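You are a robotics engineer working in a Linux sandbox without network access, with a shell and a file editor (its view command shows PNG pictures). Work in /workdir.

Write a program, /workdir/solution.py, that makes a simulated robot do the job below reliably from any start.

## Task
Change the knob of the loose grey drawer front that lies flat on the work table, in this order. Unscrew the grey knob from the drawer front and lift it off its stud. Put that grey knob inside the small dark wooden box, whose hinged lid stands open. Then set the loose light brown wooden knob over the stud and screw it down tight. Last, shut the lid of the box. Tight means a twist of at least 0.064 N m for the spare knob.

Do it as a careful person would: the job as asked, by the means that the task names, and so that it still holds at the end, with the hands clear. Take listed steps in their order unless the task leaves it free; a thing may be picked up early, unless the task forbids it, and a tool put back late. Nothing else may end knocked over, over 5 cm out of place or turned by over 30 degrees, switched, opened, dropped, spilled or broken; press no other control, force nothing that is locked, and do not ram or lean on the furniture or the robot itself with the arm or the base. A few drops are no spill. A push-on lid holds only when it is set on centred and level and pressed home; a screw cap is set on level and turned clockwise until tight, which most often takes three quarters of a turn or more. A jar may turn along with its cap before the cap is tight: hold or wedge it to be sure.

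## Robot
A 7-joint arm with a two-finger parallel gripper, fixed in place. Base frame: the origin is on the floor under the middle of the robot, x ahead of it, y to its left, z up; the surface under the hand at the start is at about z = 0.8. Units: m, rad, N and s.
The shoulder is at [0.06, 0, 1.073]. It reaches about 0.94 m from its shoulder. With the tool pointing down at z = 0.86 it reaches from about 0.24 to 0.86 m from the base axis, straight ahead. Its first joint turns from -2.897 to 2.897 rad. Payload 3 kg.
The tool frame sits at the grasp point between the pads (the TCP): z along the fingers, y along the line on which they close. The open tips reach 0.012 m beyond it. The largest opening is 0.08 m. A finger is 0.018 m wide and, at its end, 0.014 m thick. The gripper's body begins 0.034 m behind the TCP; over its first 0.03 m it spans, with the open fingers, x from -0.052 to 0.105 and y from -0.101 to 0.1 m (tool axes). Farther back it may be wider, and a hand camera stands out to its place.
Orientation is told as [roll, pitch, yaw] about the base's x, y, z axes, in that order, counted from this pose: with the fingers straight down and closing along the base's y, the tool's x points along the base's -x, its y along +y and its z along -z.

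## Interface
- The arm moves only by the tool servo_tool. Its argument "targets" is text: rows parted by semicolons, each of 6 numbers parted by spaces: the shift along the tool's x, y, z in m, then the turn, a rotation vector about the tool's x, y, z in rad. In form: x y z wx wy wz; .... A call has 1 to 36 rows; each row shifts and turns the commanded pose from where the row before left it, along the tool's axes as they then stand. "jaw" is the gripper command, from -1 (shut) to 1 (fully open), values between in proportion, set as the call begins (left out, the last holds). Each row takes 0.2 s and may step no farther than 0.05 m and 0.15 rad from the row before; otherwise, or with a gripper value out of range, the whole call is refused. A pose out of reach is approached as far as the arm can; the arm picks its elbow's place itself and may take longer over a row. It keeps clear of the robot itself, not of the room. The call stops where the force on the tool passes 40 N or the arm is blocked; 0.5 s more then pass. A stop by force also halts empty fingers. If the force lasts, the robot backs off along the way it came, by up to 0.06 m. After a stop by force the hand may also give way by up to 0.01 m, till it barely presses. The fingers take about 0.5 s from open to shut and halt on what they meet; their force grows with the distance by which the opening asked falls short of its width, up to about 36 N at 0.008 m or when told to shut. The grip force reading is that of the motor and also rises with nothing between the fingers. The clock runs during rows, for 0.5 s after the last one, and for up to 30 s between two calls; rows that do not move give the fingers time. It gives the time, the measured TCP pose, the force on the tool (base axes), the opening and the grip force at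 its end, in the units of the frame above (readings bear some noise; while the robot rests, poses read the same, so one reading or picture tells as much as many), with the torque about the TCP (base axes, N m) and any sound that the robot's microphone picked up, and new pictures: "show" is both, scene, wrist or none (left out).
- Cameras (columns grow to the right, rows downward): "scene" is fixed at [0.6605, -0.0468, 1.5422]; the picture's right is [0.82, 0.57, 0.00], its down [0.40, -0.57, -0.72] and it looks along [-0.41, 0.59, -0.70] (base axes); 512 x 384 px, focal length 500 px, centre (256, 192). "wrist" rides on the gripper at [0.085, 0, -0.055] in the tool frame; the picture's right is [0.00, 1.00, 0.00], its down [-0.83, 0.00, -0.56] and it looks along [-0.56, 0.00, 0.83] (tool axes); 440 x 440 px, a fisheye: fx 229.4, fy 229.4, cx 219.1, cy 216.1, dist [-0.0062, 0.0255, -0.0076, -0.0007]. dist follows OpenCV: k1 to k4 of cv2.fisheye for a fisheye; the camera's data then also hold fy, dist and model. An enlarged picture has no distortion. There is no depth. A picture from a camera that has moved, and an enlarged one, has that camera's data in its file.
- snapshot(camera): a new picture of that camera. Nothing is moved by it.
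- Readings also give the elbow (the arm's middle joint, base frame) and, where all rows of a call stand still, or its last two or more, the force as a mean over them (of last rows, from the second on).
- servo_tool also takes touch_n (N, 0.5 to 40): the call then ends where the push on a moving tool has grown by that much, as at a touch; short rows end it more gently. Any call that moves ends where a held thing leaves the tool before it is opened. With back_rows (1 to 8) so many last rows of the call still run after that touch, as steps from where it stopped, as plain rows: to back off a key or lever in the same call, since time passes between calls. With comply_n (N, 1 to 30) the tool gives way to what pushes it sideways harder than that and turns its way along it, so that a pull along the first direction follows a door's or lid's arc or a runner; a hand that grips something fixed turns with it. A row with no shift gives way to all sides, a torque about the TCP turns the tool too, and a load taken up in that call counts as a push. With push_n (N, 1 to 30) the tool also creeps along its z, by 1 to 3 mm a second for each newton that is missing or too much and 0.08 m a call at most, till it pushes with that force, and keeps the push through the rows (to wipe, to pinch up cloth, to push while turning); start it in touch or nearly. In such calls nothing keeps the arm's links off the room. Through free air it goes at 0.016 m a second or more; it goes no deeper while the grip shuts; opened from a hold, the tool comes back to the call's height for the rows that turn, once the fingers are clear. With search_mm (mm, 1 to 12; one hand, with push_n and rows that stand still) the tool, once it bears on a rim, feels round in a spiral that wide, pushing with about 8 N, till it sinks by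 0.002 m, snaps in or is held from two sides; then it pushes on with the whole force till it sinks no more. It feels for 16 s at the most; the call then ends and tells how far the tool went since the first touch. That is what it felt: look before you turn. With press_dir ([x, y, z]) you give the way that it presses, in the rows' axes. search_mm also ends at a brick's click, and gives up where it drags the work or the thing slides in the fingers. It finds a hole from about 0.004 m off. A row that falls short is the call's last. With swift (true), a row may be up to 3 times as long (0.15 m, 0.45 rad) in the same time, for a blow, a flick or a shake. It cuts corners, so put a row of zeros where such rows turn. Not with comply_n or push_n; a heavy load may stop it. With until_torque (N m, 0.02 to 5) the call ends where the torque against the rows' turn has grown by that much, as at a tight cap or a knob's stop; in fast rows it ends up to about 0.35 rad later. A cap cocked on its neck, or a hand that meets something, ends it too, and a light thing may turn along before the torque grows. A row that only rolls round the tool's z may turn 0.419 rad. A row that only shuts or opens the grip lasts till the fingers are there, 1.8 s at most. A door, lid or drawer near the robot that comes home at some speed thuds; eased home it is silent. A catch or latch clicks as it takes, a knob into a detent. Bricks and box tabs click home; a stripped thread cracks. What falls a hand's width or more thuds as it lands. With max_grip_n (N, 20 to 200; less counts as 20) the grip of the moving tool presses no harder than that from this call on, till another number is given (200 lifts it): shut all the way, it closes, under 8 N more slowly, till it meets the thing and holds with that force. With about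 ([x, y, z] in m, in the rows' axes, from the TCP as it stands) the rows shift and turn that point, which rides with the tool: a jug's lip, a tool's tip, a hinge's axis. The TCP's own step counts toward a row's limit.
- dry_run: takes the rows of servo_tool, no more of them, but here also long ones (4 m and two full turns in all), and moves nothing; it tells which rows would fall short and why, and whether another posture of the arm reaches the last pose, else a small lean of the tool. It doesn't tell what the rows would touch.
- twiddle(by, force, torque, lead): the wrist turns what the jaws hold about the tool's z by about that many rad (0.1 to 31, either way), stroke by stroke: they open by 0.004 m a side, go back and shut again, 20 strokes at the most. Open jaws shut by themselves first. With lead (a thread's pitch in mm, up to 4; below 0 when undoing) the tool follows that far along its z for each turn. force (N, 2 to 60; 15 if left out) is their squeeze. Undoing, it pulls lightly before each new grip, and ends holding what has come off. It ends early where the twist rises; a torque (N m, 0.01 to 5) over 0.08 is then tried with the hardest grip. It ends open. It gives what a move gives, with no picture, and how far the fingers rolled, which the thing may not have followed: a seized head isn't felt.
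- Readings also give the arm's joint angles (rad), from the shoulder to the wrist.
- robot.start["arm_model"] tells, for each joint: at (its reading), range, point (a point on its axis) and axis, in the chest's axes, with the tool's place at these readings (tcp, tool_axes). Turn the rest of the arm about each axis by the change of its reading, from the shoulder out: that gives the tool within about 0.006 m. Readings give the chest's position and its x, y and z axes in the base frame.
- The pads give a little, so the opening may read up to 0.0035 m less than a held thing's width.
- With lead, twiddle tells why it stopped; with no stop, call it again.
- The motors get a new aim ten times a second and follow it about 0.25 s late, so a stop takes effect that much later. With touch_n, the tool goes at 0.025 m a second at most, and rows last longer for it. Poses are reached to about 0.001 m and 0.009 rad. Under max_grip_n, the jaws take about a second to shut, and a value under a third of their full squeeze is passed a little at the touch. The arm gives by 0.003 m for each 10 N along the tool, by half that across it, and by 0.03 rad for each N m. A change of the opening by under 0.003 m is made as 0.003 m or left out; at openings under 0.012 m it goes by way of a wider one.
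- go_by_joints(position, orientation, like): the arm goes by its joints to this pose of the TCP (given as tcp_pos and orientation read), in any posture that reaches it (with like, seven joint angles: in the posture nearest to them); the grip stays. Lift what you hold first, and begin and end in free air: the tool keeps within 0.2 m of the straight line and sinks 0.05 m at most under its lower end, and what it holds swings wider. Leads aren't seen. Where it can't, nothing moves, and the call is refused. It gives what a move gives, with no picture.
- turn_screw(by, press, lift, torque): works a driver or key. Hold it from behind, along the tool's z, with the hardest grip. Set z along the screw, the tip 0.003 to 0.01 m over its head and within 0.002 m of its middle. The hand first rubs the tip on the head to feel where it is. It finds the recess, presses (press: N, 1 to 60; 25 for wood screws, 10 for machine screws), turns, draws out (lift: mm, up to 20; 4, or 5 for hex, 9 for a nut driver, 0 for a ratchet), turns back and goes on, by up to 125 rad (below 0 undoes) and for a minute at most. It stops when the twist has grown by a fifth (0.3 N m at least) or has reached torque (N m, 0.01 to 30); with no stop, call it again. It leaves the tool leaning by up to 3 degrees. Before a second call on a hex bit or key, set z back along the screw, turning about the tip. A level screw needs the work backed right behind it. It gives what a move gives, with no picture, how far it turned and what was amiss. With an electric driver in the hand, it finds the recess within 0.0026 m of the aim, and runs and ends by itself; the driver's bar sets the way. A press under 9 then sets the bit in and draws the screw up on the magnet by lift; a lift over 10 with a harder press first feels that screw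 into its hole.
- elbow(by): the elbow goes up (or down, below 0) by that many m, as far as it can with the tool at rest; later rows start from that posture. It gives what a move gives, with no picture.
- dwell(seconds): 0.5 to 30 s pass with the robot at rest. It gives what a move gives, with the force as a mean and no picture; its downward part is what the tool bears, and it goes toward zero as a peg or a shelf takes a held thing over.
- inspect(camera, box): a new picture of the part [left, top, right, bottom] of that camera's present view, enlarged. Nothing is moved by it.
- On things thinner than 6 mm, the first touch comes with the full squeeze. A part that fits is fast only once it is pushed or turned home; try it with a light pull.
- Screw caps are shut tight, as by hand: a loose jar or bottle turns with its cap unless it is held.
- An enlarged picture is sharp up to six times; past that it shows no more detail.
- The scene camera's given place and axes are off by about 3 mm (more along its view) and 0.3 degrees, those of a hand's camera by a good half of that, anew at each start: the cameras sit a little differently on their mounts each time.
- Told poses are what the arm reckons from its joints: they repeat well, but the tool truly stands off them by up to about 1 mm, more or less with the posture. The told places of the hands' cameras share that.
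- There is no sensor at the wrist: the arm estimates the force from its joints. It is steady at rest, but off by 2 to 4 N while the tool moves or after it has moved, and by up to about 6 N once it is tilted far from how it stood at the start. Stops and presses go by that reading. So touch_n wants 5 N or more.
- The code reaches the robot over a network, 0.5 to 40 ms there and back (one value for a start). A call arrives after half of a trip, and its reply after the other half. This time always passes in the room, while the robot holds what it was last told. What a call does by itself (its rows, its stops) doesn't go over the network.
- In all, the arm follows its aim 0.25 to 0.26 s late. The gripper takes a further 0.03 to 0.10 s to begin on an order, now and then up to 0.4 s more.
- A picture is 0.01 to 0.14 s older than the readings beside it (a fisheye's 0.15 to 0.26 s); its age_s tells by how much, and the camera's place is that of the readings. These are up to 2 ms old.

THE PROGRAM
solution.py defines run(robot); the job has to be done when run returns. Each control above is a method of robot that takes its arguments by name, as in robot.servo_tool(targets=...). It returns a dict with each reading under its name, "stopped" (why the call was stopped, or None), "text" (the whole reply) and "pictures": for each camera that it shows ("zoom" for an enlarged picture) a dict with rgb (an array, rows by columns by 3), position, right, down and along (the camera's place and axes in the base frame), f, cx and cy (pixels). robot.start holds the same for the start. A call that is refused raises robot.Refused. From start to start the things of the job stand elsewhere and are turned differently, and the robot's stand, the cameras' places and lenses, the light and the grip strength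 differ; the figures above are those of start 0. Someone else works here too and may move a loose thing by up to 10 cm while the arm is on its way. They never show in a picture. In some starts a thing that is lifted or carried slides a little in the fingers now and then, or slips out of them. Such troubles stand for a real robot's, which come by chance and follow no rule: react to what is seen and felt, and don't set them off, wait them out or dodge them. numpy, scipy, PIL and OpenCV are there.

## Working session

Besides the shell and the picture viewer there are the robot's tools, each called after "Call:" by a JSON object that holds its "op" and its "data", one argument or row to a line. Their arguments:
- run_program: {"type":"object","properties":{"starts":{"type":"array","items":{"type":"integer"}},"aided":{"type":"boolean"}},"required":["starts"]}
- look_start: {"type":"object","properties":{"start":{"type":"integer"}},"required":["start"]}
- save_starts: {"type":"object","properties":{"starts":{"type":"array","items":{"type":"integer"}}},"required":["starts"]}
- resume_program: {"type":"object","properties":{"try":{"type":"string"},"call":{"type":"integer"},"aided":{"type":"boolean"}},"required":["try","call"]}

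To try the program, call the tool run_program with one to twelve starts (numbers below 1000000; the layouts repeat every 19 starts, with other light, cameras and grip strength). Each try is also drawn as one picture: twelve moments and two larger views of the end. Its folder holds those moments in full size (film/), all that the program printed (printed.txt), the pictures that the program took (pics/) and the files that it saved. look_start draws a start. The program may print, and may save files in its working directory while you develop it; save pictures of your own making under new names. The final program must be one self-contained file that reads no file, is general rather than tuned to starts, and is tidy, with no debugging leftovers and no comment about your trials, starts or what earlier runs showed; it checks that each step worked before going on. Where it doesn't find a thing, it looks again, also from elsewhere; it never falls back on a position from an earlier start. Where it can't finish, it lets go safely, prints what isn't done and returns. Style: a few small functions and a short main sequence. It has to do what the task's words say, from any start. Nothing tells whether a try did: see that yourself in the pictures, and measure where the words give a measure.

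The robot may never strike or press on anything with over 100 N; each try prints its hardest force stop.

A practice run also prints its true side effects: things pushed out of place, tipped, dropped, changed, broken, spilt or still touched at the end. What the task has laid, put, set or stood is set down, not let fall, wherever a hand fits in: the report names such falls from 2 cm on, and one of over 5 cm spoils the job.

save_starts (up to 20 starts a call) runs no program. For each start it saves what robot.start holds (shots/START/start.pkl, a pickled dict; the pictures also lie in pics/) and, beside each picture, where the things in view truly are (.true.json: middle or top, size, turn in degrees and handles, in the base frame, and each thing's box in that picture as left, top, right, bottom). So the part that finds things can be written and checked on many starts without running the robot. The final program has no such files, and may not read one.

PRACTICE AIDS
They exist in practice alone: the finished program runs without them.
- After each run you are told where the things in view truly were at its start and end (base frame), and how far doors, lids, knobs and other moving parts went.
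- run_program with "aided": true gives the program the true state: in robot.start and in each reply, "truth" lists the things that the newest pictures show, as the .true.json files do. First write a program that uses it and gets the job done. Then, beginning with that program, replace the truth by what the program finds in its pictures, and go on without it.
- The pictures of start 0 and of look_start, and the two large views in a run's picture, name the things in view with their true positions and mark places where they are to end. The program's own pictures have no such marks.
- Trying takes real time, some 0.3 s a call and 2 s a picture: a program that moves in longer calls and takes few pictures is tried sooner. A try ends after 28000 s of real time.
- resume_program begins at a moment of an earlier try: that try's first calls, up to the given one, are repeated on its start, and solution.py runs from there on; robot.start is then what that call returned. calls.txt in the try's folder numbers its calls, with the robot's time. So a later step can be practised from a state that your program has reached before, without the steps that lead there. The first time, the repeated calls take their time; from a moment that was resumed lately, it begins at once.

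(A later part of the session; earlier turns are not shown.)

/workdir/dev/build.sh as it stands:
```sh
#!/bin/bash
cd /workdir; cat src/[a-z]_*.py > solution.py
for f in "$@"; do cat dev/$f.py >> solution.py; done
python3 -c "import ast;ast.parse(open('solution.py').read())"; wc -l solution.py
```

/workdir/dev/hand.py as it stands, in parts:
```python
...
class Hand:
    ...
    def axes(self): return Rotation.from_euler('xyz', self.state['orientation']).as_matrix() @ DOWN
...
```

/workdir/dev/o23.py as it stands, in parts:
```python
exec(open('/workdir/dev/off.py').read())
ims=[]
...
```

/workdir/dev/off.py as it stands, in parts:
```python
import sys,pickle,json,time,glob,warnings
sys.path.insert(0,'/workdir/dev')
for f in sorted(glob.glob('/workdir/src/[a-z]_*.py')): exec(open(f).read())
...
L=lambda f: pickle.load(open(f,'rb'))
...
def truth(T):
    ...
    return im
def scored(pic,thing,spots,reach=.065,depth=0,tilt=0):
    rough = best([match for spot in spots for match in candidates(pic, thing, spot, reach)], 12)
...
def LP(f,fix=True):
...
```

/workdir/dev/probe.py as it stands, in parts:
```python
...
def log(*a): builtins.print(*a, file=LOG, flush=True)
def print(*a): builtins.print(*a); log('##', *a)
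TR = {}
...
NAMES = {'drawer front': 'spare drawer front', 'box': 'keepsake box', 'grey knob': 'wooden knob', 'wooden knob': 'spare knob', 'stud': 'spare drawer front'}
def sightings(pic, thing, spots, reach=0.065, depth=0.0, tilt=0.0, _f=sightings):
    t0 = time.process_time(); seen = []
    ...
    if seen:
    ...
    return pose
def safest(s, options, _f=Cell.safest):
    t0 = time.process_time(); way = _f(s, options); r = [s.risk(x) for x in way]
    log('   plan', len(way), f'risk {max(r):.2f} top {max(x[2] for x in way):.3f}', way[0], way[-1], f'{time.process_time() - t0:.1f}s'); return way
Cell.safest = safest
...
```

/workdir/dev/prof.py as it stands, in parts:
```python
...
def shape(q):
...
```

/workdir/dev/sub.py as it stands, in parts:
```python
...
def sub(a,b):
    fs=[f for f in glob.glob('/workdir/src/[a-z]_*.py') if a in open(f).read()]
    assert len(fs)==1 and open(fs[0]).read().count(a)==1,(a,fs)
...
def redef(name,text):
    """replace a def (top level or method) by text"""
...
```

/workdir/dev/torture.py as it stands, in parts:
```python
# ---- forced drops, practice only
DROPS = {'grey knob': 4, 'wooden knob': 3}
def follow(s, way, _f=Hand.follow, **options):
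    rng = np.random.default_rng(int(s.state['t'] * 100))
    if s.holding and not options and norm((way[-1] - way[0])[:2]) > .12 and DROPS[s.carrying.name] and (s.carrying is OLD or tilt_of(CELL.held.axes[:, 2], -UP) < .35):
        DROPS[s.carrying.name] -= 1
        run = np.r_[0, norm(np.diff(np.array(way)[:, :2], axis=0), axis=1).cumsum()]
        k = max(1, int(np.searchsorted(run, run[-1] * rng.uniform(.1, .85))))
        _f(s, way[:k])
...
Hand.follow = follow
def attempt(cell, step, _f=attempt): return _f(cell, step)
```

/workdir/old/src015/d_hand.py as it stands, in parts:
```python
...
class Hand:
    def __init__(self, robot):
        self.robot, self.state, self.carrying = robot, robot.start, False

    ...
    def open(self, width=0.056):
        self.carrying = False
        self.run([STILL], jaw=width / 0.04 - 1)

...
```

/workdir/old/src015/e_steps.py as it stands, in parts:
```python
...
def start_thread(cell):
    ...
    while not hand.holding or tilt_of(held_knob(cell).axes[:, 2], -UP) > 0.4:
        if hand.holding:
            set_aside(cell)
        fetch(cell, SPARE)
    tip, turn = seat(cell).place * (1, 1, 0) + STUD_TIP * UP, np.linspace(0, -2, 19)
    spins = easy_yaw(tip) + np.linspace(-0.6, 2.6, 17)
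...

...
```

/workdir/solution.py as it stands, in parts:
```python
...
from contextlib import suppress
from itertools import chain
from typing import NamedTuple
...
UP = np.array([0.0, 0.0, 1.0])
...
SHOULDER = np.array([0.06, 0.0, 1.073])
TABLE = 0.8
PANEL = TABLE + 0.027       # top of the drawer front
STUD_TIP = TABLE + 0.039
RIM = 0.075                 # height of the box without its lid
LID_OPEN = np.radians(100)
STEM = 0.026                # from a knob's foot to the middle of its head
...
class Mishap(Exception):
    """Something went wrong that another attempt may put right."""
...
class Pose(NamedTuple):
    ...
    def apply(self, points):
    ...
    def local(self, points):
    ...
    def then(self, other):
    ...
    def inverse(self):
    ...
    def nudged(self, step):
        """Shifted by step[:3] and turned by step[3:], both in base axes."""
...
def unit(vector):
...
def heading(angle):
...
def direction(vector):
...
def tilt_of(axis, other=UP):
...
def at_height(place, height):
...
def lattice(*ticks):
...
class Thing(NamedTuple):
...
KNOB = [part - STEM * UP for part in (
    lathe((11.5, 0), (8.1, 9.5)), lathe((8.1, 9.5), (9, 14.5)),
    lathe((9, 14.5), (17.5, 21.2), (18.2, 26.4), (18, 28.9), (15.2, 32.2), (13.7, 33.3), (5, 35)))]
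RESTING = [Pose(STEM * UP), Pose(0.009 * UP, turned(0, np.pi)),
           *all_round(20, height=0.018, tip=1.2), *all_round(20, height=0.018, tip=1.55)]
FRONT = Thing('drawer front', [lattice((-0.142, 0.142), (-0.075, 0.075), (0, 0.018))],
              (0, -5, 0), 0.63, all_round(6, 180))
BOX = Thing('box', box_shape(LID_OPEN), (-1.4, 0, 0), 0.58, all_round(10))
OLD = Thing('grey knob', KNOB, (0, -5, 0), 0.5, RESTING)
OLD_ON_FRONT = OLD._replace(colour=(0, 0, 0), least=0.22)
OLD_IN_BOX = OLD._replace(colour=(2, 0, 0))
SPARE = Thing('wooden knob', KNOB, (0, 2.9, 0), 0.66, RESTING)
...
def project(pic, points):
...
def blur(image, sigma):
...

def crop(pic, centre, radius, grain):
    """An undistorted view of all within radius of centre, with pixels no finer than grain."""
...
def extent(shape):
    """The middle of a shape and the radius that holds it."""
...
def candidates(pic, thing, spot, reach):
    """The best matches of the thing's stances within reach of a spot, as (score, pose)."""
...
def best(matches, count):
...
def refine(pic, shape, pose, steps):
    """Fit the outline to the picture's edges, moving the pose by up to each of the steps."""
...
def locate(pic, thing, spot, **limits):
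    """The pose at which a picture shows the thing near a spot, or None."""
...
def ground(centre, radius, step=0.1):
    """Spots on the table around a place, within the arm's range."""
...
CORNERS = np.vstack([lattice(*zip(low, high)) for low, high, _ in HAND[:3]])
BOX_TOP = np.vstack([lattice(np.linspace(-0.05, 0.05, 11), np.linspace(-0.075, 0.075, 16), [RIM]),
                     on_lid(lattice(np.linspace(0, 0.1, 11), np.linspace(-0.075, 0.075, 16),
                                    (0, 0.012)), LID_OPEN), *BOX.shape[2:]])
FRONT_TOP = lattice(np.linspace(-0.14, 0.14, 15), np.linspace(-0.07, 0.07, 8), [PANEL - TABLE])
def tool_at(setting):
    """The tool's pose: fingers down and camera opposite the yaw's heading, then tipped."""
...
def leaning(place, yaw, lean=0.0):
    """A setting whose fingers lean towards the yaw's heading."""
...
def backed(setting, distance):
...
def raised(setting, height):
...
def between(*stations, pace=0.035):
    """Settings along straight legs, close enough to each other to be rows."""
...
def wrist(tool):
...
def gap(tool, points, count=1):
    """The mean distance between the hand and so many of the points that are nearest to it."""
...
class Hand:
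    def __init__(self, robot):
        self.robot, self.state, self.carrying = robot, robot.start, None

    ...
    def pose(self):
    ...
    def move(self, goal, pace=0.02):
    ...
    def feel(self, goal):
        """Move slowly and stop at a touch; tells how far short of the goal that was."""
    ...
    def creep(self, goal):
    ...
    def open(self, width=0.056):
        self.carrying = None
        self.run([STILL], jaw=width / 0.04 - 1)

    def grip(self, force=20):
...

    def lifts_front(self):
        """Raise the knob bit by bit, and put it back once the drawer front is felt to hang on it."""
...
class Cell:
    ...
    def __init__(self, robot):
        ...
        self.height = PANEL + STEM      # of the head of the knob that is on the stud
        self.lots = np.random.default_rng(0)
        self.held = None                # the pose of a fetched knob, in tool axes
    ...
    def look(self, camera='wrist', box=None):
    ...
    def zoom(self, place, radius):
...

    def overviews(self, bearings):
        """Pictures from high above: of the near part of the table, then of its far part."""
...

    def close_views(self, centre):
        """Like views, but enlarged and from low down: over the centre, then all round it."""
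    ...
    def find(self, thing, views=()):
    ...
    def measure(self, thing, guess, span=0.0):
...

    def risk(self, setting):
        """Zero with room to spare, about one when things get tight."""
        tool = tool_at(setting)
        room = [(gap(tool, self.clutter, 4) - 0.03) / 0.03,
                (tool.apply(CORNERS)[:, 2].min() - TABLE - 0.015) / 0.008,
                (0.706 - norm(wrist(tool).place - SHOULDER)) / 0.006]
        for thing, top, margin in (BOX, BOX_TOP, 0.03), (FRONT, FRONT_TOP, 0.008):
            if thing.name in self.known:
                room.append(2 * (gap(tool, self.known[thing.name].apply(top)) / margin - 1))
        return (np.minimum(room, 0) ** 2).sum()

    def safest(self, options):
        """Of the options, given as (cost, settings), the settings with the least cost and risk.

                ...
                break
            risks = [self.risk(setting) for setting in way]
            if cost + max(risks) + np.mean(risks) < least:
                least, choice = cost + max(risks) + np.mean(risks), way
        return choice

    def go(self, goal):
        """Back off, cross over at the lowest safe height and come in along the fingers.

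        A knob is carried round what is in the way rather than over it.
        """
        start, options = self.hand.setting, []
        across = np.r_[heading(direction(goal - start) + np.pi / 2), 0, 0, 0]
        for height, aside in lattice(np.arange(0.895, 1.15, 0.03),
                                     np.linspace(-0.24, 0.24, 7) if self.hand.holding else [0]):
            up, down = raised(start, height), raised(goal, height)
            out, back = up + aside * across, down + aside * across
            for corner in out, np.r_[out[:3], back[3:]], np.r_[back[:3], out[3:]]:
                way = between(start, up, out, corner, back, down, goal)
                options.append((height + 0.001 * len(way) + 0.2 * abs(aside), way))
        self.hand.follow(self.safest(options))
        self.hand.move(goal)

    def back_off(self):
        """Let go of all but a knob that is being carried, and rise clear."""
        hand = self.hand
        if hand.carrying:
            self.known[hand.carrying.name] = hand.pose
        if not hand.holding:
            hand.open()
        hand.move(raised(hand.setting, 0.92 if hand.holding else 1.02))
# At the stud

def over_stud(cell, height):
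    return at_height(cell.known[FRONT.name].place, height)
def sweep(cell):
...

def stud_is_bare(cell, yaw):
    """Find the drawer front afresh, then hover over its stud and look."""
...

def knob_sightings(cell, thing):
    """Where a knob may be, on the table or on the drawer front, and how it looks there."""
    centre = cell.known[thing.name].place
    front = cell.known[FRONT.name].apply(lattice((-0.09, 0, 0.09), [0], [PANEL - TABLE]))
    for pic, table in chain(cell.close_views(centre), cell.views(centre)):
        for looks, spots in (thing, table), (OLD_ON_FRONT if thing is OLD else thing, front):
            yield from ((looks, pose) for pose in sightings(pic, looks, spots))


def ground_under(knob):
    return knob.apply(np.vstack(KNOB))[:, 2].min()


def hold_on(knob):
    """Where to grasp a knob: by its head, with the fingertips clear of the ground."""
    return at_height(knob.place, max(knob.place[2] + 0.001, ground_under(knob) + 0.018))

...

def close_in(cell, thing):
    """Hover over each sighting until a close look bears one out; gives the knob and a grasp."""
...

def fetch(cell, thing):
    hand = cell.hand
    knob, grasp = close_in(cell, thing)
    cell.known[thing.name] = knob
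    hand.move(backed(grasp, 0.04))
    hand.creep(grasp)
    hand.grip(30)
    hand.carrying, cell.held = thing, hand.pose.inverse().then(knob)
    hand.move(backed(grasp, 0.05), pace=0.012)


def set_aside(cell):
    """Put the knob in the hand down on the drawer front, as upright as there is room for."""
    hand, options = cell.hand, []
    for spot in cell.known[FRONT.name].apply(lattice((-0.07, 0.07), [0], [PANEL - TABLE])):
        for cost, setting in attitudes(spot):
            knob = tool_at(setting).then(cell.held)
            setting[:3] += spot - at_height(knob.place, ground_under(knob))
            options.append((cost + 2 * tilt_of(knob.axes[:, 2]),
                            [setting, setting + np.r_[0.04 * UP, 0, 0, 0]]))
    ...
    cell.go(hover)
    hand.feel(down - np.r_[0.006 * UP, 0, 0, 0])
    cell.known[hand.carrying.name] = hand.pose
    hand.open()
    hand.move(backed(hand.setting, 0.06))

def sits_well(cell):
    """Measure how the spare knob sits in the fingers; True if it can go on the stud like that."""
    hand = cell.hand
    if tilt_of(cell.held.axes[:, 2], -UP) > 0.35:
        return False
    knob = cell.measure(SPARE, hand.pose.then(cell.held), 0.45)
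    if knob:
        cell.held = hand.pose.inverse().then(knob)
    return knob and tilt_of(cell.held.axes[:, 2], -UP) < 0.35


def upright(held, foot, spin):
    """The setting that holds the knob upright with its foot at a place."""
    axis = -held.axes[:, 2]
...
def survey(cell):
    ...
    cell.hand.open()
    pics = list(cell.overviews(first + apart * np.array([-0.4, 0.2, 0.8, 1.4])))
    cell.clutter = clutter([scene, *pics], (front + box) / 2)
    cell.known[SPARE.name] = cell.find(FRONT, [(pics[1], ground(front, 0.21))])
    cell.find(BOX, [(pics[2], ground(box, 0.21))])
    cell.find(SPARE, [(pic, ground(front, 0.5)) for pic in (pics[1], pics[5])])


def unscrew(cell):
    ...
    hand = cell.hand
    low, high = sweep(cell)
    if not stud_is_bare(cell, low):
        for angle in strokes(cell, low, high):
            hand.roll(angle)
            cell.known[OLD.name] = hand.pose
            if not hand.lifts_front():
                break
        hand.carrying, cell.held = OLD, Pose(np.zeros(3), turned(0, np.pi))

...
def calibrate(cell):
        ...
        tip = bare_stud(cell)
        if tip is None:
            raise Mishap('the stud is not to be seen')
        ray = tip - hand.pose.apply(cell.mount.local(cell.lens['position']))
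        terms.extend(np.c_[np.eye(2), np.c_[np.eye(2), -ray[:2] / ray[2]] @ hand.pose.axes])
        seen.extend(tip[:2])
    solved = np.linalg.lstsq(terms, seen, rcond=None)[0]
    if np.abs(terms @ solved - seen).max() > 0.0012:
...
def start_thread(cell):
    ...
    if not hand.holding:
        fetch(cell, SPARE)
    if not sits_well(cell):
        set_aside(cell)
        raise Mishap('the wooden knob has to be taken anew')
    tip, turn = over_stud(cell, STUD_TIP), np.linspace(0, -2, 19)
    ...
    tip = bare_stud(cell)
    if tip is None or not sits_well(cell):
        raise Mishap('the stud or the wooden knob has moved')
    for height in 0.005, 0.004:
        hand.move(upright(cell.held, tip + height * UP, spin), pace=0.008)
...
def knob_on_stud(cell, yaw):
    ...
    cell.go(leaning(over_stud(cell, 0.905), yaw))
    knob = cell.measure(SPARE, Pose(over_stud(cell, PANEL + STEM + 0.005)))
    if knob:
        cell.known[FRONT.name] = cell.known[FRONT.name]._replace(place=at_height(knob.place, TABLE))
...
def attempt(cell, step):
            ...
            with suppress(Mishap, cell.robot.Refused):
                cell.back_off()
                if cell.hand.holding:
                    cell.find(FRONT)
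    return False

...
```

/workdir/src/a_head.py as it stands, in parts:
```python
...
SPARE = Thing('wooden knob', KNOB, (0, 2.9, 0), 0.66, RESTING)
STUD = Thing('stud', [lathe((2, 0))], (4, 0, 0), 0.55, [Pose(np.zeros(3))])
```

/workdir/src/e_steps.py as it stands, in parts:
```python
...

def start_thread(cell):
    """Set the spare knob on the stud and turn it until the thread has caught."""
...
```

View /tmp/a.png

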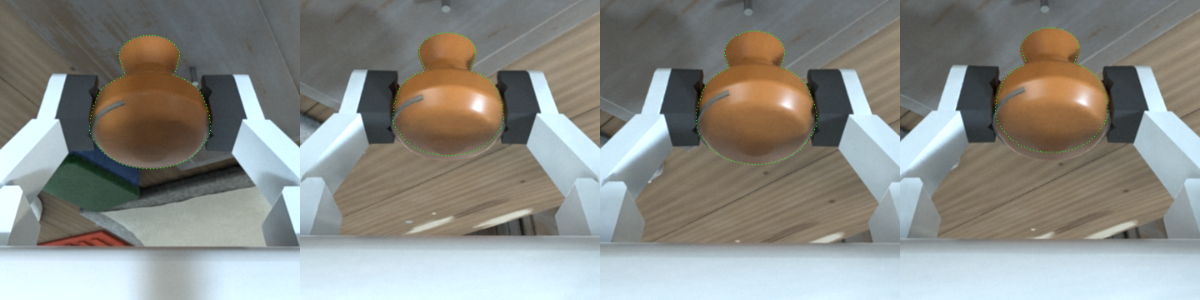

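```bash
cd /workdir; python3 - <<'E'
import sys; sys.path.insert(0,'/workdir/dev')
from sub import *
sub("PANEL = TABLE + 0.027       # top","PANEL = TABLE + 0.0275      # top")
sub("STUD_TIP = TABLE + 0.039\n","STUD_TIP = TABLE + 0.0395\n")
sub("""OLD = Thing('grey knob', KNOB, (0, -5, 0), 0.5, RESTING)
OLD_ON_FRONT = OLD._replace(colour=(0, 0, 0), least=0.22)
OLD_IN_BOX = OLD._replace(colour=(2, 0, 0))""","""OLD = Thing('grey knob', KNOB, (0, -2, 0), 0.2, RESTING)
OLD_IN_BOX = OLD._replace(colour=(2, 0, 0), least=0.5)
NEWCOMER = OLD._replace(colour=(0, 0, 6), least=0.45)""")
sub('''def crop(''','''def changes(pic, before, spots):
    """The picture with, in place of its tint, how far it differs from an earlier like one."""
    warp = cv2.estimateAffine2D(project(before, spots), project(pic, spots))[0]
    earlier = cv2.warpAffine(before['tones'], warp, pic['tones'].shape[1::-1])
    change = blur(pic['tones'] - earlier, 0.8)
    change = norm((change - np.nanmedian(change, (0, 1))) * np.float32([0.7, 1, 1]), axis=2)
    return dict(pic, tones=np.dstack([pic['tones'][..., :2], change]))


def crop(''')
redef('freedom','''
def fit(pic, thing, poses, steps):
    """The poses at which the thing is seen once they have been refined, the best first."""
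    poses = [refine(pic, thing.shape, pose, steps) for pose in poses]
    matches = best([(agreement(pic, thing, pose), pose) for pose in poses], len(poses))
    return [pose for score, pose in matches if score > thing.least]
''')
redef('sightings','''
def sightings(pic, thing, spots, reach=0.065, depth=0.0):
    """The poses at which a picture seems to show the thing near the spots, the best first."""
    rough = best([match for spot in spots for match in candidates(pic, thing, spot, reach)], 12)
    shift = 0.07 * extent(thing.shape)[1] + 0.0007
    steps = np.vstack([np.diag([shift, shift, 0, 0, 0, 0.12 * (len(thing.stances) > 1)]),
                       np.r_[depth * unit(spots[0] - pic['position']), 0, 0, 0]])
    return fit(pic, thing, [pose for _, pose in rough], steps[steps.any(1)])
''')
sub("self.robot, self.state, self.carrying = robot, robot.start, None","self.robot, self.state, self.carrying = robot, robot.start, False")
sub("        self.carrying = None\n","        self.carrying = False\n")
sub("        self.lots = np","        self.survey, self.tried = [], []  # overview pictures; where a knob was sought in vain\n        self.lots = np")
redef('overviews','''
    def look_from(self, station):
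        self.go(station)
        return dict(self.look(), station=station)

    def overviews(self, bearings):
        """Pictures from high above: of the near part of the table, then of its far part."""
        for radius, lean, order in (0.62, 0, 1), (0.77, -0.4, -1):
            for bearing in bearings[::order]:
                place = at_height(SHOULDER + radius * heading(bearing), 1.25)
                yield self.look_from(leaning(place, bearing + np.pi, lean))
''')
redef('close_views','\n'); redef('measure','\n')
redef('risk','''
    def risk(self, setting):
        """Zero with room to spare, 2 when things get tight and 20 when the hand may touch."""
        tool = tool_at(setting)
        want = [(0.03 - gap(tool, self.clutter, 4)) / 0.02,
                (TABLE + 0.015 - tool.apply(CORNERS)[:, 2].min()) / 0.008,
                (norm(wrist(tool).place - SHOULDER) - 0.706) / 0.008]
        for thing, top, margin in (BOX, BOX_TOP, 0.03), (FRONT, FRONT_TOP, 0.008):
            if thing.name in self.known:
                want.append(2 - 2 * gap(tool, self.known[thing.name].apply(top)) / margin)
        want = np.maximum(want, 0)
        return (want ** 2 + want ** 4).sum()
''')
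sub('''            risks = [self.risk(setting) for setting in way]
            if cost + max(risks) + np.mean(risks) < least:
''','''            risks = list(takewhile(lambda risk: cost + risk < least, map(self.risk, way)))
            if len(risks) == len(way) and cost + max(risks) + np.mean(risks) < least:
''')
sub("from itertools import chain","from itertools import chain, takewhile")
redef('go','''
    def go(self, goal):
        """Back off, cross over low, if need be by a detour, and come in along the fingers."""
        start, options = self.hand.setting, []
        across = np.r_[heading(direction(goal - start) + np.pi / 2), 0, 0, 0]
        for height, aside in lattice(np.arange(0.895, 1.15, 0.03), np.linspace(-0.24, 0.24, 7)):
            up, down = raised(start, height), raised(goal, height)
            out, back = up + aside * across, down + aside * across
            for corner in out, np.r_[out[:3], back[3:]], np.r_[back[:3], out[3:]]:
                way = between(start, up, out, corner, back, down, goal)
                options.append((height + 0.001 * len(way) + 0.2 * abs(aside), way))
        way = self.safest(options)
        if max(map(self.risk, way)) > max(self.risk(start), self.risk(goal)) + 12:
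            raise Mishap('there is no safe way')
        self.hand.follow(way)
        self.hand.move(goal)
''')
redef('back_off','\n')
sub('''    def lifts_front(self):''','''    def back_off(self):
        """Let go of all but a knob that is being carried, and draw back."""
        if not self.holding:
            self.open()
        self.move(raised(self.setting, 0.9))

    def lifts_front(self):''')
redef('stud_is_bare','''
def front_view(cell, yaw):
    """Go to where the drawer front is in full view, and find it afresh."""
    cell.go(leaning(over_stud(cell, 1.04), yaw))
    cell.find(FRONT)


def stud_is_bare(cell, yaw):
    front_view(cell, yaw)
    cell.go(leaning(over_stud(cell, 0.905), yaw))
    return bare_stud(cell) is not None
''')
redef('knob_sightings','''
def knob_sightings(cell, thing):
    """Go over the survey's stations again and give the poses at which a knob may lie.

    The grey knob hardly stands out, so it is told by what has changed since the survey.
    """
    front = cell.known[FRONT.name]
    spots = np.vstack([ground(front.place, 0.45),
                       front.apply(lattice((-0.09, 0, 0.09), [0], [PANEL - TABLE]))])
    for before in cell.survey[1:] + cell.survey[:1]:
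        pic = cell.look_from(before['station'])
        if thing is OLD:
            yield from sightings(changes(pic, before, spots), NEWCOMER, spots)
        else:
            yield from sightings(pic, thing, spots)
''')
redef('close_in','''
def close_look(cell, thing, knob):
    """Hover over a sighting and look, again if it lies otherwise; gives the knob and a grasp."""
    for _ in range(3):
        grasp, guess = best_grasp(cell, knob), knob
        if cell.risk(grasp) > 30:
            return None
        cell.go(backed(grasp, 0.06))
        level = level_at(cell, guess.place)
        knob = locate(cell.zoom(guess.place, 0.055), thing, level, reach=0.025)
        if not knob:
            return None
        if tilt_of(knob.axes[:, 2], guess.axes[:, 2]) < 0.4:
            break
    return knob, np.r_[hold_on(knob), grasp[3:]]
''')
sub('''def ground_under(''','''def level_at(cell, place):
    """The point on the drawer front or on the table that lies under a place."""
    on_front = (np.abs(cell.known[FRONT.name].local(place)[:2]) < (0.142, 0.075)).all()
    return at_height(place, PANEL if on_front else TABLE)


def ground_under(''')
redef('fetch','''
def fetch(cell, thing):
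    """Pick up a loose knob, trying the sightings in turn until a close look bears one out."""
    hand = cell.hand
    for sighting in knob_sightings(cell, thing):
        if sum(norm((sighting.place - place)[:2]) < 0.03 for place in cell.tried) < 2:
            cell.tried.append(sighting.place)
            if found := close_look(cell, thing, sighting):
                break
    else:
        cell.tried.clear()
        raise Mishap(f'the {thing.name} is not to be seen')
    knob, grasp = found
    hand.move(backed(grasp, 0.04))
    hand.creep(grasp)
    hand.grip(30)
    hand.carrying, cell.held, cell.tried = True, hand.pose.inverse().then(knob), []
    hand.move(backed(grasp, 0.05), pace=0.012)
''')
sub("    cell.known[hand.carrying.name] = hand.pose\n","")
sub("hand.feel(down - np.r_[0.006 * UP, 0, 0, 0])","hand.feel(down - np.r_[0.02 * UP, 0, 0, 0])")
redef('sits_well','''
def sits_well(cell):
    """Measure how far the spare knob has slid or tipped in the fingers; True if it will do."""
    tool = cell.hand.pose
    guess, (x, y, z) = tool.then(cell.held), tool.axes.T
    steps = np.block([[np.array([0.002 * y, 0.003 * z]), np.zeros((2, 3))],
                      [np.zeros((2, 3)), np.array([0.06 * x, 0.12 * y])]])
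    starts = [guess.nudged(mix @ steps) for mix in lattice([0], (0, 1, 2, 3), [0], (-1, 0, 1))]
    for knob in fit(cell.zoom(guess.place, 0.045), SPARE, starts, steps):
        cell.held = tool.inverse().then(knob)
        return tilt_of(cell.held.axes[:, 2], -UP) < 0.35
    return False
''')
sub('''    pics = list(cell.overviews(''','''    cell.survey = pics = list(cell.overviews(''')
sub("    cell.known[SPARE.name] = cell.find(FRONT, [(pics[1]","    cell.find(FRONT, [(pics[1]")
sub("    cell.find(SPARE, [(pic, ground(front, 0.5)) for pic in (pics[1], pics[5])])\n","")
sub("            cell.known[OLD.name] = hand.pose\n            if not","            if not")
sub("hand.carrying, cell.held = OLD, Pose(","hand.carrying, cell.held = True, Pose(")
sub("    cell.known[OLD.name] = hand.pose\n","")
sub('''    if not hand.holding:
        fetch(cell, SPARE)
    if not sits_well(cell):
        set_aside(cell)
        raise Mishap('the wooden knob has to be taken anew')
''','''    fetch(cell, SPARE)
    if tilt_of(cell.held.axes[:, 2], -UP) > 0.35:
        raise Mishap('the wooden knob has to be stood up first')
''')
sub('''    if tip is None or not sits_well(cell):
        raise Mishap('the stud or the wooden knob has moved')
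''','''    if tip is None:
        front_view(cell, spin)
        raise Mishap('the stud is not where it was')
    if not sits_well(cell):
        raise Mishap('the wooden knob has slid in the fingers')
''')
sub('''    knob = cell.measure(SPARE, Pose(over_stud(cell, PANEL + STEM + 0.005)))
''','''    foot = over_stud(cell, PANEL + 0.005)
    knob = locate(cell.zoom(foot + STEM * UP, 0.045), SPARE._replace(stances=RESTING[:1]), foot,
                  reach=0.016, depth=0.013)
''')
sub('''    low, high = sweep(cell)
    if hand.holding or stud_is_bare''','''    if hand.holding:
        set_aside(cell)
    low, high = sweep(cell)
    if stud_is_bare''')
sub('''    hand.open()
    if not lid_is_shut''','''    hand.open()
    hand.move(raised(hand.setting, 1.05))
    if not lid_is_shut''')
sub('''                cell.back_off()
                if cell.hand.holding:
                    cell.find(FRONT)
''','''                cell.hand.back_off()
''')
sub("        set_aside(cell)\n    cell.back_off()","        set_aside(cell)\n    cell.hand.back_off()")
import re,glob
for f in glob.glob('/workdir/src/[a-z]_*.py'):
    s=open(f).read(); s=re.sub(r'\n\n\n+(?=    )','\n\n',s); open(f,'w').write(s.rstrip('\n')+('\n' if 'e_steps' in f else '\n\n\n'))
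s=open('/workdir/dev/probe.py').read()
a=s.index('def sightings'); b=s.index('def safest')
s=s[:a]+'''def fit(pic, thing, poses, steps, _f=fit):
    seen = []
    global agreement
    a0 = agreement
    def agreement(p, t, q): v = a0(p, t, q); seen.append((v, q)); return v
    try: out = _f(pic, thing, poses, steps)
    finally: agreement = a0
    seen = best(seen, 99); e = ''
    if seen:
        v, q = seen[0]; other = max([0] + [a for a, p in seen if norm(p.place - q.place) > .03 or thing.name == 'box' and p.axes[:, 0] @ q.axes[:, 0] < .95])
        e = f'{v:.2f}/{other:.2f}'
        t = TR.get(NAMES[thing.name])
        if t:
            c = np.array(t['centre']); m = q.apply(-.0085 * UP) if thing.shape is KNOB else np.r_[q.place[:2], c[2]]
            e += ' err %.1f %.1f %.1f' % tuple((m - c) * 1000)
        if thing.shape is KNOB: e += f" tilt {np.degrees(tilt_of(q.axes[:, 2])):.0f}/{t and t.get('tilt')}"
    name = {'grey knob': 'new' if thing is NEWCOMER else 'inbox' if thing is OLD_IN_BOX else 'old', 'wooden knob': 'spare', 'drawer front': 'front'}.get(thing.name, thing.name)
    log('   see', name, 'OK' if out else 'NONE', e)
    return out
def twist(hand, _f=twist):
    v = _f(hand); log(f'   twist {v:.2f}'); return v
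'''+s[b:]
s=s.replace("way[0], way[-1], f'{time","'to', way[-1], f'{time")
open('/workdir/dev/probe.py','w').write(s)
s=open('/workdir/dev/torture.py').read()
s=s.replace("DROPS = {'grey knob': 4, 'wooden knob': 3}","DROPS = {'stow': 5, 'screw_on': 2}").replace("DROPS[s.carrying.name] and (s.carrying is OLD or","DROPS.get(STEP) and (STEP == 'stow' or").replace("DROPS[s.carrying.name]","DROPS[STEP]").replace("def attempt(cell, step, _f=attempt): return _f(cell, step)","def attempt(cell, step, _f=attempt):\n    global STEP\n    STEP = step.__name__; return _f(cell, step)").replace("rng.uniform(.1, .85)","rng.uniform(.02, .25 if STEP == 'stow' and DROPS[STEP] > 2 else .7)")
open('/workdir/dev/torture.py','w').write(s)
s=open('/workdir/dev/off.py').read()
a=s.index('def scored'); b=s.index('def LP')
s=s[:a]+'''def scored(pic,thing,spots,**k):
    return [(agreement(pic,thing,q),q) for q in sightings(pic,thing._replace(least=-1),spots,**k)]
'''+s[b:]
open('/workdir/dev/off.py','w').write(s)
E
cat > dev/lg.sh <<'E'
#!/bin/bash
# compact log: dev/lg.sh run from-pattern to-pattern
sed -n "/${2:-=====}/,/${3:-ZZZ}/p" /workdir/runs/$1/log.txt | grep -v "plan.*risk 0\.\|see stud OK 0.[789]\|see stud OK 1\|see front OK 0.[789]\|see box OK 0.[789]\|MOVED.*knob\|MOVED.*lid" | awk '/^ *[0-9]+ t[0-9]+ n/ {if (/stopped/ && !/asked/) print $1,$2,$3,$4,$5,$6,$7; next} / pic p/ {p=$3; next} {print (/  see / ? p : "") $0}' | sed 's/; the commanded.*//; s/  */ /g; s/ [0-9.]*s$//; s/ see / /' | cut -c1-${4:-110}
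E
dev/build.sh probe torture; python3 -m pyflakes solution.py 2>/dev/null | head
cat > dev/o24.py <<'E'
exec(open('/workdir/dev/off.py').read())
class H: pass
for f,h in (('017_start22/p123',0),('017_start22/p129',0),('017_start22/p135',0),('017_start22/p121',0)):
    p=LP(f); g=truth(p['truth'])['spare']; c=H(); c.hand=H(); c.hand.pose=Pose(np.array(p['tcp']),p['axes']); c.zoom=lambda *a:p
    c.held=c.hand.pose.inverse().then(Pose(g.place+(-.0005,-.0012,0))); ok=sits_well(c); q=c.hand.pose.then(c.held)
    print(f,ok,(q.place-g.place)*1000,q.axes[:,2]*57,agreement(p,SPARE,q))
for f in ['015_start0/p10','015_start0/p11','015_start0/p12','015_start6/p10','015_start6/p11','015_start6/p12','017_start20/p26','017_start20/p16','017_start22/p16','017_start22/p54','016_start4/p14','016_start4/p23','017_start20/p35']:
    p=LP(f); g=truth(p['truth'])['old']; st='016' in f
    if st or 'p35' in f: g=Pose(p['tcp']+p['axes']@(0,0,.06))
    lv=at_height(g.place,PANEL if g.place[2]>.84 else TABLE); out=[]
    for w in (0,-2,-4):
        r=scored(p,OLD._replace(colour=(0,w,0)),[lv],reach=.025)
        if r: s,q=r[0]; out.append('%.2f e%.0f t%.0f'%(s,norm(q.apply(-.0085*UP)-g.place+.0085*UP)*1000,np.degrees(tilt_of(q.axes[:,2]))))
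    print(f,out)
E
python3 dev/o24.py
```

```text
1097 solution.py
017_start22/p123 True [-0.5  -0.67 -0.37] [ 0.25 -0.12 57.  ] 0.845655083656311
017_start22/p129 True [-0.42 -1.23 -1.56] [ 3.66  0.87 56.88] 0.8590042591094971
017_start22/p135 True [-0.42 -0.4  -3.03] [ 8.05  1.28 56.41] 0.857003390789032
017_start22/p121 True [-0.08 -1.08  0.07] [ 0.48  0.33 57.  ] 0.894664466381073
015_start0/p10 ['0.29 e5 t0', '0.24 e18 t89', '0.24 e18 t89']
015_start0/p11 ['0.33 e4 t0', '0.29 e4 t0', '0.29 e18 t89']
015_start0/p12 ['0.33 e4 t0', '0.29 e4 t0', '0.27 e20 t69']
015_start6/p10 ['0.27 e3 t0', '0.23 e3 t0', '0.23 e16 t89']
015_start6/p11 ['0.33 e2 t0', '0.31 e2 t0', '0.31 e17 t69']
015_start6/p12 ['0.27 e4 t0', '0.28 e18 t69', '0.28 e18 t89']
017_start20/p26 ['0.30 e1 t69', '0.34 e1 t69', '0.38 e1 t69']
017_start20/p16 ['0.37 e1 t180', '0.54 e1 t180', '0.70 e1 t180']
017_start22/p16 ['0.28 e3 t69', '0.40 e3 t69', '0.50 e3 t69']
017_start22/p54 ['0.21 e19 t89', '0.26 e4 t89', '0.37 e4 t89']
016_start4/p14 ['0.14 e142 t69', '0.11 e139 t69', '0.09 e137 t89']
016_start4/p23 ['0.06 e10 t69', '0.07 e10 t69', '0.08 e6 t69']
017_start20/p35 ['0.12 e35 t69', '0.26 e55 t89', '0.32 e65 t69']
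```

```bash
cd /workdir; python3 - <<'E'
import sys; sys.path.insert(0,'/workdir/dev')
from sub import *
sub("OLD = Thing('grey knob', KNOB, (0, -2, 0), 0.2, RESTING)\n","OLD = Thing('grey knob', KNOB, (0, -4, 0), 0.3, RESTING)\nOLD_ON_FRONT = OLD._replace(colour=(0, 0, 0), least=0.2)\n")
sub('''        knob = locate(cell.zoom(guess.place, 0.055), thing, level, reach=0.025)
''','''        looks = OLD_ON_FRONT if thing is OLD and level[2] > TABLE else thing
        knob = locate(cell.zoom(guess.place, 0.055), looks, level, reach=0.025)
''')
E
cat > dev/o24.py <<'E'
exec(open('/workdir/dev/off.py').read())
import re
fs=[]
for r in ('015_start0','016_start4','017_start22'):
    for f in sorted(glob.glob(f'/workdir/runs/{r}/p*.pkl')):
        p=L(f); t=p['truth'].get('spare knob')
        if t and p.get('model')!='fisheye' and norm(np.subtract(t['centre'],p['tcp']))<.014 and abs(p['f'])>0 and norm(project(dict(p),np.array(t['centre']))-220)<70 and p['f']<700: fs.append(f)
for f in fs:
    p=LP(f); g=truth(p['truth'])['spare']; tool=Pose(np.array(p['tcp']),p['axes']); out=[]
    guess=Pose(g.place+(-.0005,-.001,.0005)); x,y,z=tool.axes.T
    for cut in (None,.012,.004):
        q=dict(p,tones=p['tones'].copy())
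        if cut: q['tones'][int(project(p,guess.place+cut*p['down'])[1]):]=np.nan
        steps = np.block([[np.array([0.002 * y, 0.003 * z]), np.zeros((2, 3))],[np.zeros((2, 3)), np.array([0.06 * x, 0.12 * y])]])
        starts = [guess.nudged(mix @ steps) for mix in lattice([0], (0, 1, 2, 3), [0], (-1, 0, 1))]
        k=fit(q,SPARE._replace(least=0),starts,steps)[0]
        out.append('%.2f dz%5.1f foot x%5.1f y%5.1f'%(agreement(q,SPARE,k),(k.place-guess.place)[2]*1000,*((k.apply(-STEM*UP)-guess.place)@tool.axes*1000)[:2]))
    print(f[-18:-4],p['truth']['spare knob']['tilt'],' | '.join(out))
E
python3 dev/o24.py
```

```text
015_start0/p22 0 0.82 dz -2.4 foot x -0.2 y  0.0 | 0.74 dz -3.1 foot x  1.1 y  0.3 | 0.62 dz -3.0 foot x  0.8 y  0.3
```

```bash
cd /workdir; sed -i "s/ and abs(p\['f'\])>0 and norm(project(dict(p),np.array(t\['centre'\]))-220)<70 and p\['f'\]<700: / and np.abs(project(p,np.array(t['centre']))-220).max()<90: /" dev/o24.py; python3 dev/o24.py
```

```text
015_start0/p22 0 0.82 dz -2.4 foot x -0.2 y  0.0 | 0.74 dz -3.1 foot x  1.1 y  0.3 | 0.62 dz -3.0 foot x  0.8 y  0.3
015_start0/p24 1 0.85 dz -2.7 foot x  0.3 y  0.7 | 0.73 dz -2.7 foot x  0.5 y  0.8 | 0.62 dz -2.7 foot x  0.4 y  0.8
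016_start4/p26 0 0.79 dz -2.4 foot x  1.0 y  0.8 | 0.67 dz  0.3 foot x  4.2 y  0.7 | 0.59 dz  0.2 foot x  4.3 y  0.7
016_start4/p28 0 0.90 dz -0.9 foot x  5.2 y -2.1 | 0.75 dz -0.9 foot x  5.1 y -2.1 | 0.63 dz -0.8 foot x  4.8 y -2.3
7_start22/p121 0 0.90 dz -0.6 foot x  0.1 y -0.2 | 0.81 dz -0.6 foot x  0.1 y -0.2 | 0.67 dz -0.7 foot x  0.0 y -0.2
7_start22/p123 0 0.84 dz -0.9 foot x -0.1 y -0.2 | 0.74 dz -0.9 foot x -0.2 y -0.2 | 0.64 dz -0.9 foot x -0.0 y -0.2
7_start22/p127 4 0.85 dz -1.1 foot x -1.2 y -0.2 | 0.74 dz -1.1 foot x -1.3 y -0.1 | 0.67 dz -1.2 foot x -1.4 y -0.1
7_start22/p129 1 0.84 dz -1.7 foot x -2.7 y  0.2 | 0.73 dz -1.1 foot x -1.7 y  0.1 | 0.63 dz -1.1 foot x -1.6 y  0.1
7_start22/p133 3 0.86 dz -1.6 foot x -1.2 y  0.3 | 0.75 dz -1.6 foot x -1.2 y  0.4 | 0.68 dz -1.5 foot x -1.3 y  0.4
7_start22/p135 2 0.85 dz -1.4 foot x -1.6 y -0.5 | 0.74 dz -1.2 foot x -1.6 y -0.6 | 0.63 dz -1.3 foot x -1.6 y -0.6
```

```bash
cd /workdir; python3 - <<'E'
s=open('/workdir/dev/o24.py').read()
s=s[:s.index('for f in fs:')]+'''
F=SPARE._replace(shape=[part+STEM*UP for part in KNOB],least=0)
for f in fs:
    p=LP(f); g=truth(p['truth'])['spare']; tool=Pose(np.array(p['tcp']),p['axes']); out=[]
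    off=np.array((-.0013,.0015,0) if '016' in f else (-.0005,-.0012,0)); foot=g.place-STEM*UP+off
    for cut,dx in ((None,0),(None,.003),(None,-.003),(.012,.003)):
        q=dict(p,tones=p['tones'].copy())
        if cut: q['tones'][int(project(p,g.place+cut*p['down'])[1]):]=np.nan
        guess=Pose(foot+dx*tool.axes[:,0])
        r=fit(q,F,[guess.nudged(np.r_[0,0,0,t*tool.axes[:,1]]) for t in (-.15,0,.15)],np.diag([.004,.004,0,.12,.12,0])[[0,1,3,4]]); k=r[0]
        out.append('%.2f x%5.1f y%5.1f t%5.1f'%(agreement(q,F,k),*((k.place-foot)@tool.axes*1000)[:2],57*k.axes[:,2]@tool.axes[:,0]))
    print(f[-12:-4],p['truth']['spare knob']['tilt'],' | '.join(out))
'''
open('/workdir/dev/o24.py','w').write(s)
E
python3 dev/o24.py
```

```text
art0/p22 0 0.80 x  3.3 y  0.0 t -2.2 | 0.80 x  3.6 y  0.1 t -2.4 | 0.80 x  3.2 y -0.0 t -1.5 | 0.70 x  3.1 y  0.1 t -1.5
art0/p24 1 0.77 x  2.2 y  0.7 t -0.6 | 0.78 x  2.4 y  0.6 t -0.9 | 0.77 x  2.3 y  0.7 t -0.4 | 0.67 x  2.0 y  0.4 t -0.4
art4/p26 0 0.80 x  0.7 y -0.8 t-10.1 | 0.85 x  1.5 y -0.6 t-12.9 | 0.75 x  1.2 y -0.6 t -9.5 | 0.73 x  0.2 y -0.6 t-10.6
art4/p28 0 0.86 x  1.8 y  0.4 t-12.3 | 0.89 x  0.7 y  0.3 t-11.3 | 0.81 x  1.5 y  0.2 t-10.3 | 0.76 x  0.6 y  0.3 t-11.3
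t22/p121 0 0.90 x  0.0 y -0.2 t -0.2 | 0.90 x  0.0 y -0.2 t -0.2 | 0.90 x  0.0 y -0.2 t -0.2 | 0.81 x  0.1 y -0.1 t -0.2
t22/p123 0 0.84 x  0.6 y -0.6 t -0.6 | 0.83 x  0.3 y -0.6 t -0.3 | 0.84 x  0.7 y -0.6 t -1.2 | 0.73 x  0.1 y -0.6 t  0.3
t22/p127 4 0.83 x -0.1 y -0.2 t  2.4 | 0.83 x -0.1 y -0.1 t  2.2 | 0.83 x -0.1 y  0.0 t  2.1 | 0.72 x -0.7 y -0.1 t  3.2
t22/p129 1 0.80 x  0.4 y  0.3 t  3.4 | 0.80 x  0.6 y  0.4 t  3.4 | 0.80 x  0.2 y  0.3 t  3.5 | 0.72 x  0.4 y  0.3 t  3.6
t22/p133 3 0.78 x  1.9 y -0.0 t -0.2 | 0.77 x  1.9 y -0.1 t  0.1 | 0.80 x -0.0 y  0.2 t  3.0 | 0.72 x -0.1 y  0.2 t  3.2
t22/p135 2 0.80 x  0.2 y -0.3 t  3.0 | 0.80 x  0.2 y -0.3 t  3.2 | 0.81 x  0.0 y -0.3 t  3.2 | 0.72 x -0.1 y -0.2 t  3.5
```

```bash
cd /workdir; python3 - <<'E'
import sys; sys.path.insert(0,'/workdir/dev')
from sub import *
redef('sits_well','''
def touching_foot(cell):
    """Measure the pose of the spare knob's foot while it bears on the stud's tip."""
    tool = cell.hand.pose
    head = tool.then(cell.held)
    pic = cell.zoom(head.place, 0.045)
    far_rim = project(pic, head.place + 0.012 * np.array(pic['down']))
    pic['tones'][int(far_rim[1]):] = np.nan     # it fades into the ground
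    guess = Pose(at_height(head.apply(-STEM * UP), STUD_TIP), head.axes)
    starts = [guess.nudged(np.r_[0, 0, 0, tip * tool.axes[:, 1]]) for tip in (-0.15, 0, 0.15)]
    steps = np.diag([0.004, 0.004, 0, 0.12, 0.12, 0])[[0, 1, 3, 4]]
    for foot in fit(pic, HELD, starts, steps):
        cell.held = tool.inverse().then(Pose(foot.apply(STEM * UP), foot.axes))
        return foot
    raise Mishap('the wooden knob has slid in the fingers')
''')
sub("STUD = Thing(","HELD = SPARE._replace(shape=[part + STEM * UP for part in KNOB], least=0.52)\nSTUD = Thing(")
redef('start_thread','''
def set_on_stud(cell, spin):
    """Lower the spare knob until it bears centred and upright on the stud; gives the stud's tip."""
    hand = cell.hand
    cell.go(upright(cell.held, over_stud(cell, STUD_TIP + 0.025), spin))
    tip = bare_stud(cell)
    if tip is None:
        front_view(cell, spin)
        raise Mishap('the stud is not where it was')
    for height in 0.012, 0.003, 0.003, 0.003:
        hand.move(upright(cell.held, tip + height * UP, spin), pace=0.008)
        if hand.feel(upright(cell.held, tip - 0.006 * UP, spin)) < 0.002:
            raise Mishap('the wooden knob missed the stud')
        foot = touching_foot(cell)
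        if norm(foot.place - tip) < 0.001 and tilt_of(foot.axes[:, 2]) < 0.045:
            break
    return tip


def start_thread(cell):
    """Set the spare knob on the stud and turn it until the thread has caught."""
    hand = cell.hand
    fetch(cell, SPARE)
    if tilt_of(cell.held.axes[:, 2], -UP) > 0.35:
        raise Mishap('the wooden knob has to be stood up first')
    tip, turn = over_stud(cell, STUD_TIP), np.linspace(0, -2, 19)
    spins = easy_yaw(tip) + np.linspace(-0.6, 2.6, 17)
    spin = cell.safest([(0.02 * (spin - spins[8]) ** 2,
                         [upright(cell.held, tip, yaw) for yaw in spin + turn])
                        for spin in spins])[0][3]
    tip = set_on_stud(cell, spin)
    hand.follow([upright(cell.held, tip - PRESS * UP, yaw) for yaw in spin + turn])
    if not (hand.lifts_front() and hand.lifts_front()):
        raise Mishap('the thread did not catch')
    hand.open()
    hand.move(backed(hand.setting, 0.04))
''')
s=open('/workdir/dev/probe.py').read()
s=s.replace("m = q.apply(-.0085 * UP) if thing.shape is KNOB else","m = q.apply(.0175 * UP) if thing is HELD else q.apply(-.0085 * UP) if thing.shape is KNOB else").replace("if thing.shape is KNOB: e +=","if 'knob' in thing.name: e +=").replace("'wooden knob': 'spare',","'wooden knob': 'held' if thing is HELD else 'spare',")
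open('/workdir/dev/probe.py','w').write(s)
E
dev/build.sh probe torture
```

```text
1110 solution.py
```

Call:
{"op": "run_program", "data": {
  "starts": [20,26],
  "aided": true
}}

```text
start 20: the program ran to its end; ended at 1504 s after 609 calls; force stops 0; side effects: knob tipped; picture: runs/018_start20/film.png
truly, at the start (base frame, m): spare drawer front middle [0.251, 0.654, 0.82], turned 135.0 degrees; wooden knob middle [0.251, 0.654, 0.845], turned 135.0 degrees; keepsake box middle [0.539, 0.495, 0.837], turned 125.0 degrees; keepsake box lid middle [0.485, 0.457, 0.925], turned to 100.0 degrees (shut 0.0, open 100.0)
truly, at the end (base frame, m): spare drawer front middle [0.251, 0.654, 0.82], turned 134.0 degrees; wooden knob middle [0.313, 0.693, 0.837], turned -12.0 degrees; keepsake box middle [0.539, 0.495, 0.837], turned 125.0 degrees; keepsake box lid middle [0.485, 0.457, 0.925], turned to 100.0 degrees (shut 0.0, open 100.0); spare knob middle [0.386, 0.772, 0.815], turned 2.0 degrees; linen spray bottle middle [0.516, 0.799, 0.912], turned 45.0 degrees; cleaning sponge middle [0.29, 0.841, 0.816]; desk fan speed dial middle [0.385, 0.944, 0.847], turned to 0.0 degrees (shut 0.0, open 120.0); paint brush middle [0.661, 0.633, 0.808], turned 133.0 degrees; surface cleaner bottle middle [0.615, 0.87, 0.935], turned 45.0 degrees; desk fan middle [0.435, 0.993, 0.999], turned -45.0 degrees; rinsing jar middle [0.711, 0.76, 0.867], turned 45.0 degrees; sanding block middle [0.693, 0.424, 0.815], turned 140.0 degrees
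truly, parts that move: keepsake box lid turns from 0 (shut) to 100 (open) degrees: 100 at the start, 100 to 100 on the way, 100 at the end; linen spray bottle trigger turns from 0 (shut) to 20 (open) degrees: -0 at the start, -0 to -0 on the way, -0 at the end; sander switch slides from 0 (shut) to 14 (open) mm: 0 at the start, 0 to 0 on the way, 0 at the end; surface cleaner bottle trigger turns from 0 (shut) to 20 (open) degrees: -0 at the start, -0 to -0 on the way, -0 at the end; desk fan vanes turns from 0 (shut) to 180 (open) degrees: 0 at the start, 0 to 0 on the way, 0 at the end; desk fan speed dial turns from 0 (shut) to 120 (open) degrees: 0 at the start, 0 to 0 on the way, 0 at the end
stow: forced slip at [276.5 643.6 984.9]
stow: the grey knob is not to be seen
stow: the grey knob is not to be seen
stow: the grey knob is not to be seen
stow: the grey knob is not to be seen
stow: stopped in row 1: the held thing left the tool; the commanded pose is now the measured one
stow: the grey knob is not to be seen
stow: the fingers missed their hold
stow: the grey knob is not to be seen
stow: the grey knob is not to be seen
stow: the grey knob is not to be seen
stow: forced slip at [377.5 684.1 903.8]
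Not done: stow, calibrate, screw_on, shut_lid

start 26: the program ran to its end; ended at 1106 s after 495 calls; force stops 0; side effects: none; picture: runs/018_start26/film.png
truly, at the start (base frame, m): spare drawer front middle [0.59, 0.285, 0.82], turned 90.0 degrees; wooden knob middle [0.59, 0.285, 0.845], turned 90.0 degrees; keepsake box middle [0.558, -0.059, 0.837], turned -100.0 degrees; keepsake box lid middle [0.623, -0.07, 0.925], turned to 100.0 degrees (shut 0.0, open 100.0)
truly, at the end (base frame, m): spare drawer front middle [0.589, 0.287, 0.82], turned 91.0 degrees; wooden knob middle [0.291, 0.008, 0.815], turned 136.0 degrees; keepsake box middle [0.558, -0.059, 0.837], turned -100.0 degrees; keepsake box lid middle [0.623, -0.07, 0.925], turned to 100.0 degrees (shut 0.0, open 100.0); wood chip middle [0.53, -0.152, 0.802], turned 17.0 degrees; wood chip middle [0.69, -0.125, 0.802], turned 105.0 degrees
truly, parts that move: keepsake box lid turns from 0 (shut) to 100 (open) degrees: 100 at the start, 100 to 100 on the way, 100 at the end; desk fan vanes turns from 0 (shut) to 180 (open) degrees: 0 at the start, 0 to 0 on the way, 0 at the end; linen spray bottle trigger turns from 0 (shut) to 20 (open) degrees: -0 at the start, -0 to -0 on the way, -0 at the end; sander switch slides from 0 (shut) to 14 (open) mm: 0 at the start, 0 to 0 on the way, 0 at the end; surface cleaner bottle trigger turns from 0 (shut) to 20 (open) degrees: -0 at the start, -0 to -0 on the way, -0 at the end; desk fan speed dial turns from 0 (shut) to 120 (open) degrees: 0 at the start, 0 to 0 on the way, 0 at the end
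stow: forced slip at [572.  192.  906.6]
stow: forced slip at [577.4 125.9 894.8]
stow: forced slip at [475.2  22.4 915.7]
stow: forced slip at [472.3  94.4 902.5]
stow: forced slip at [493.7 143.4 908. ]
stow: the hand met something
stow: the hand met something
stow: the grey knob is not to be seen
stow: the hand met something
stow: the hand met something
stow: the grey knob is not to be seen
stow: the hand met something
Not done: stow, calibrate, screw_on, shut_lid
```

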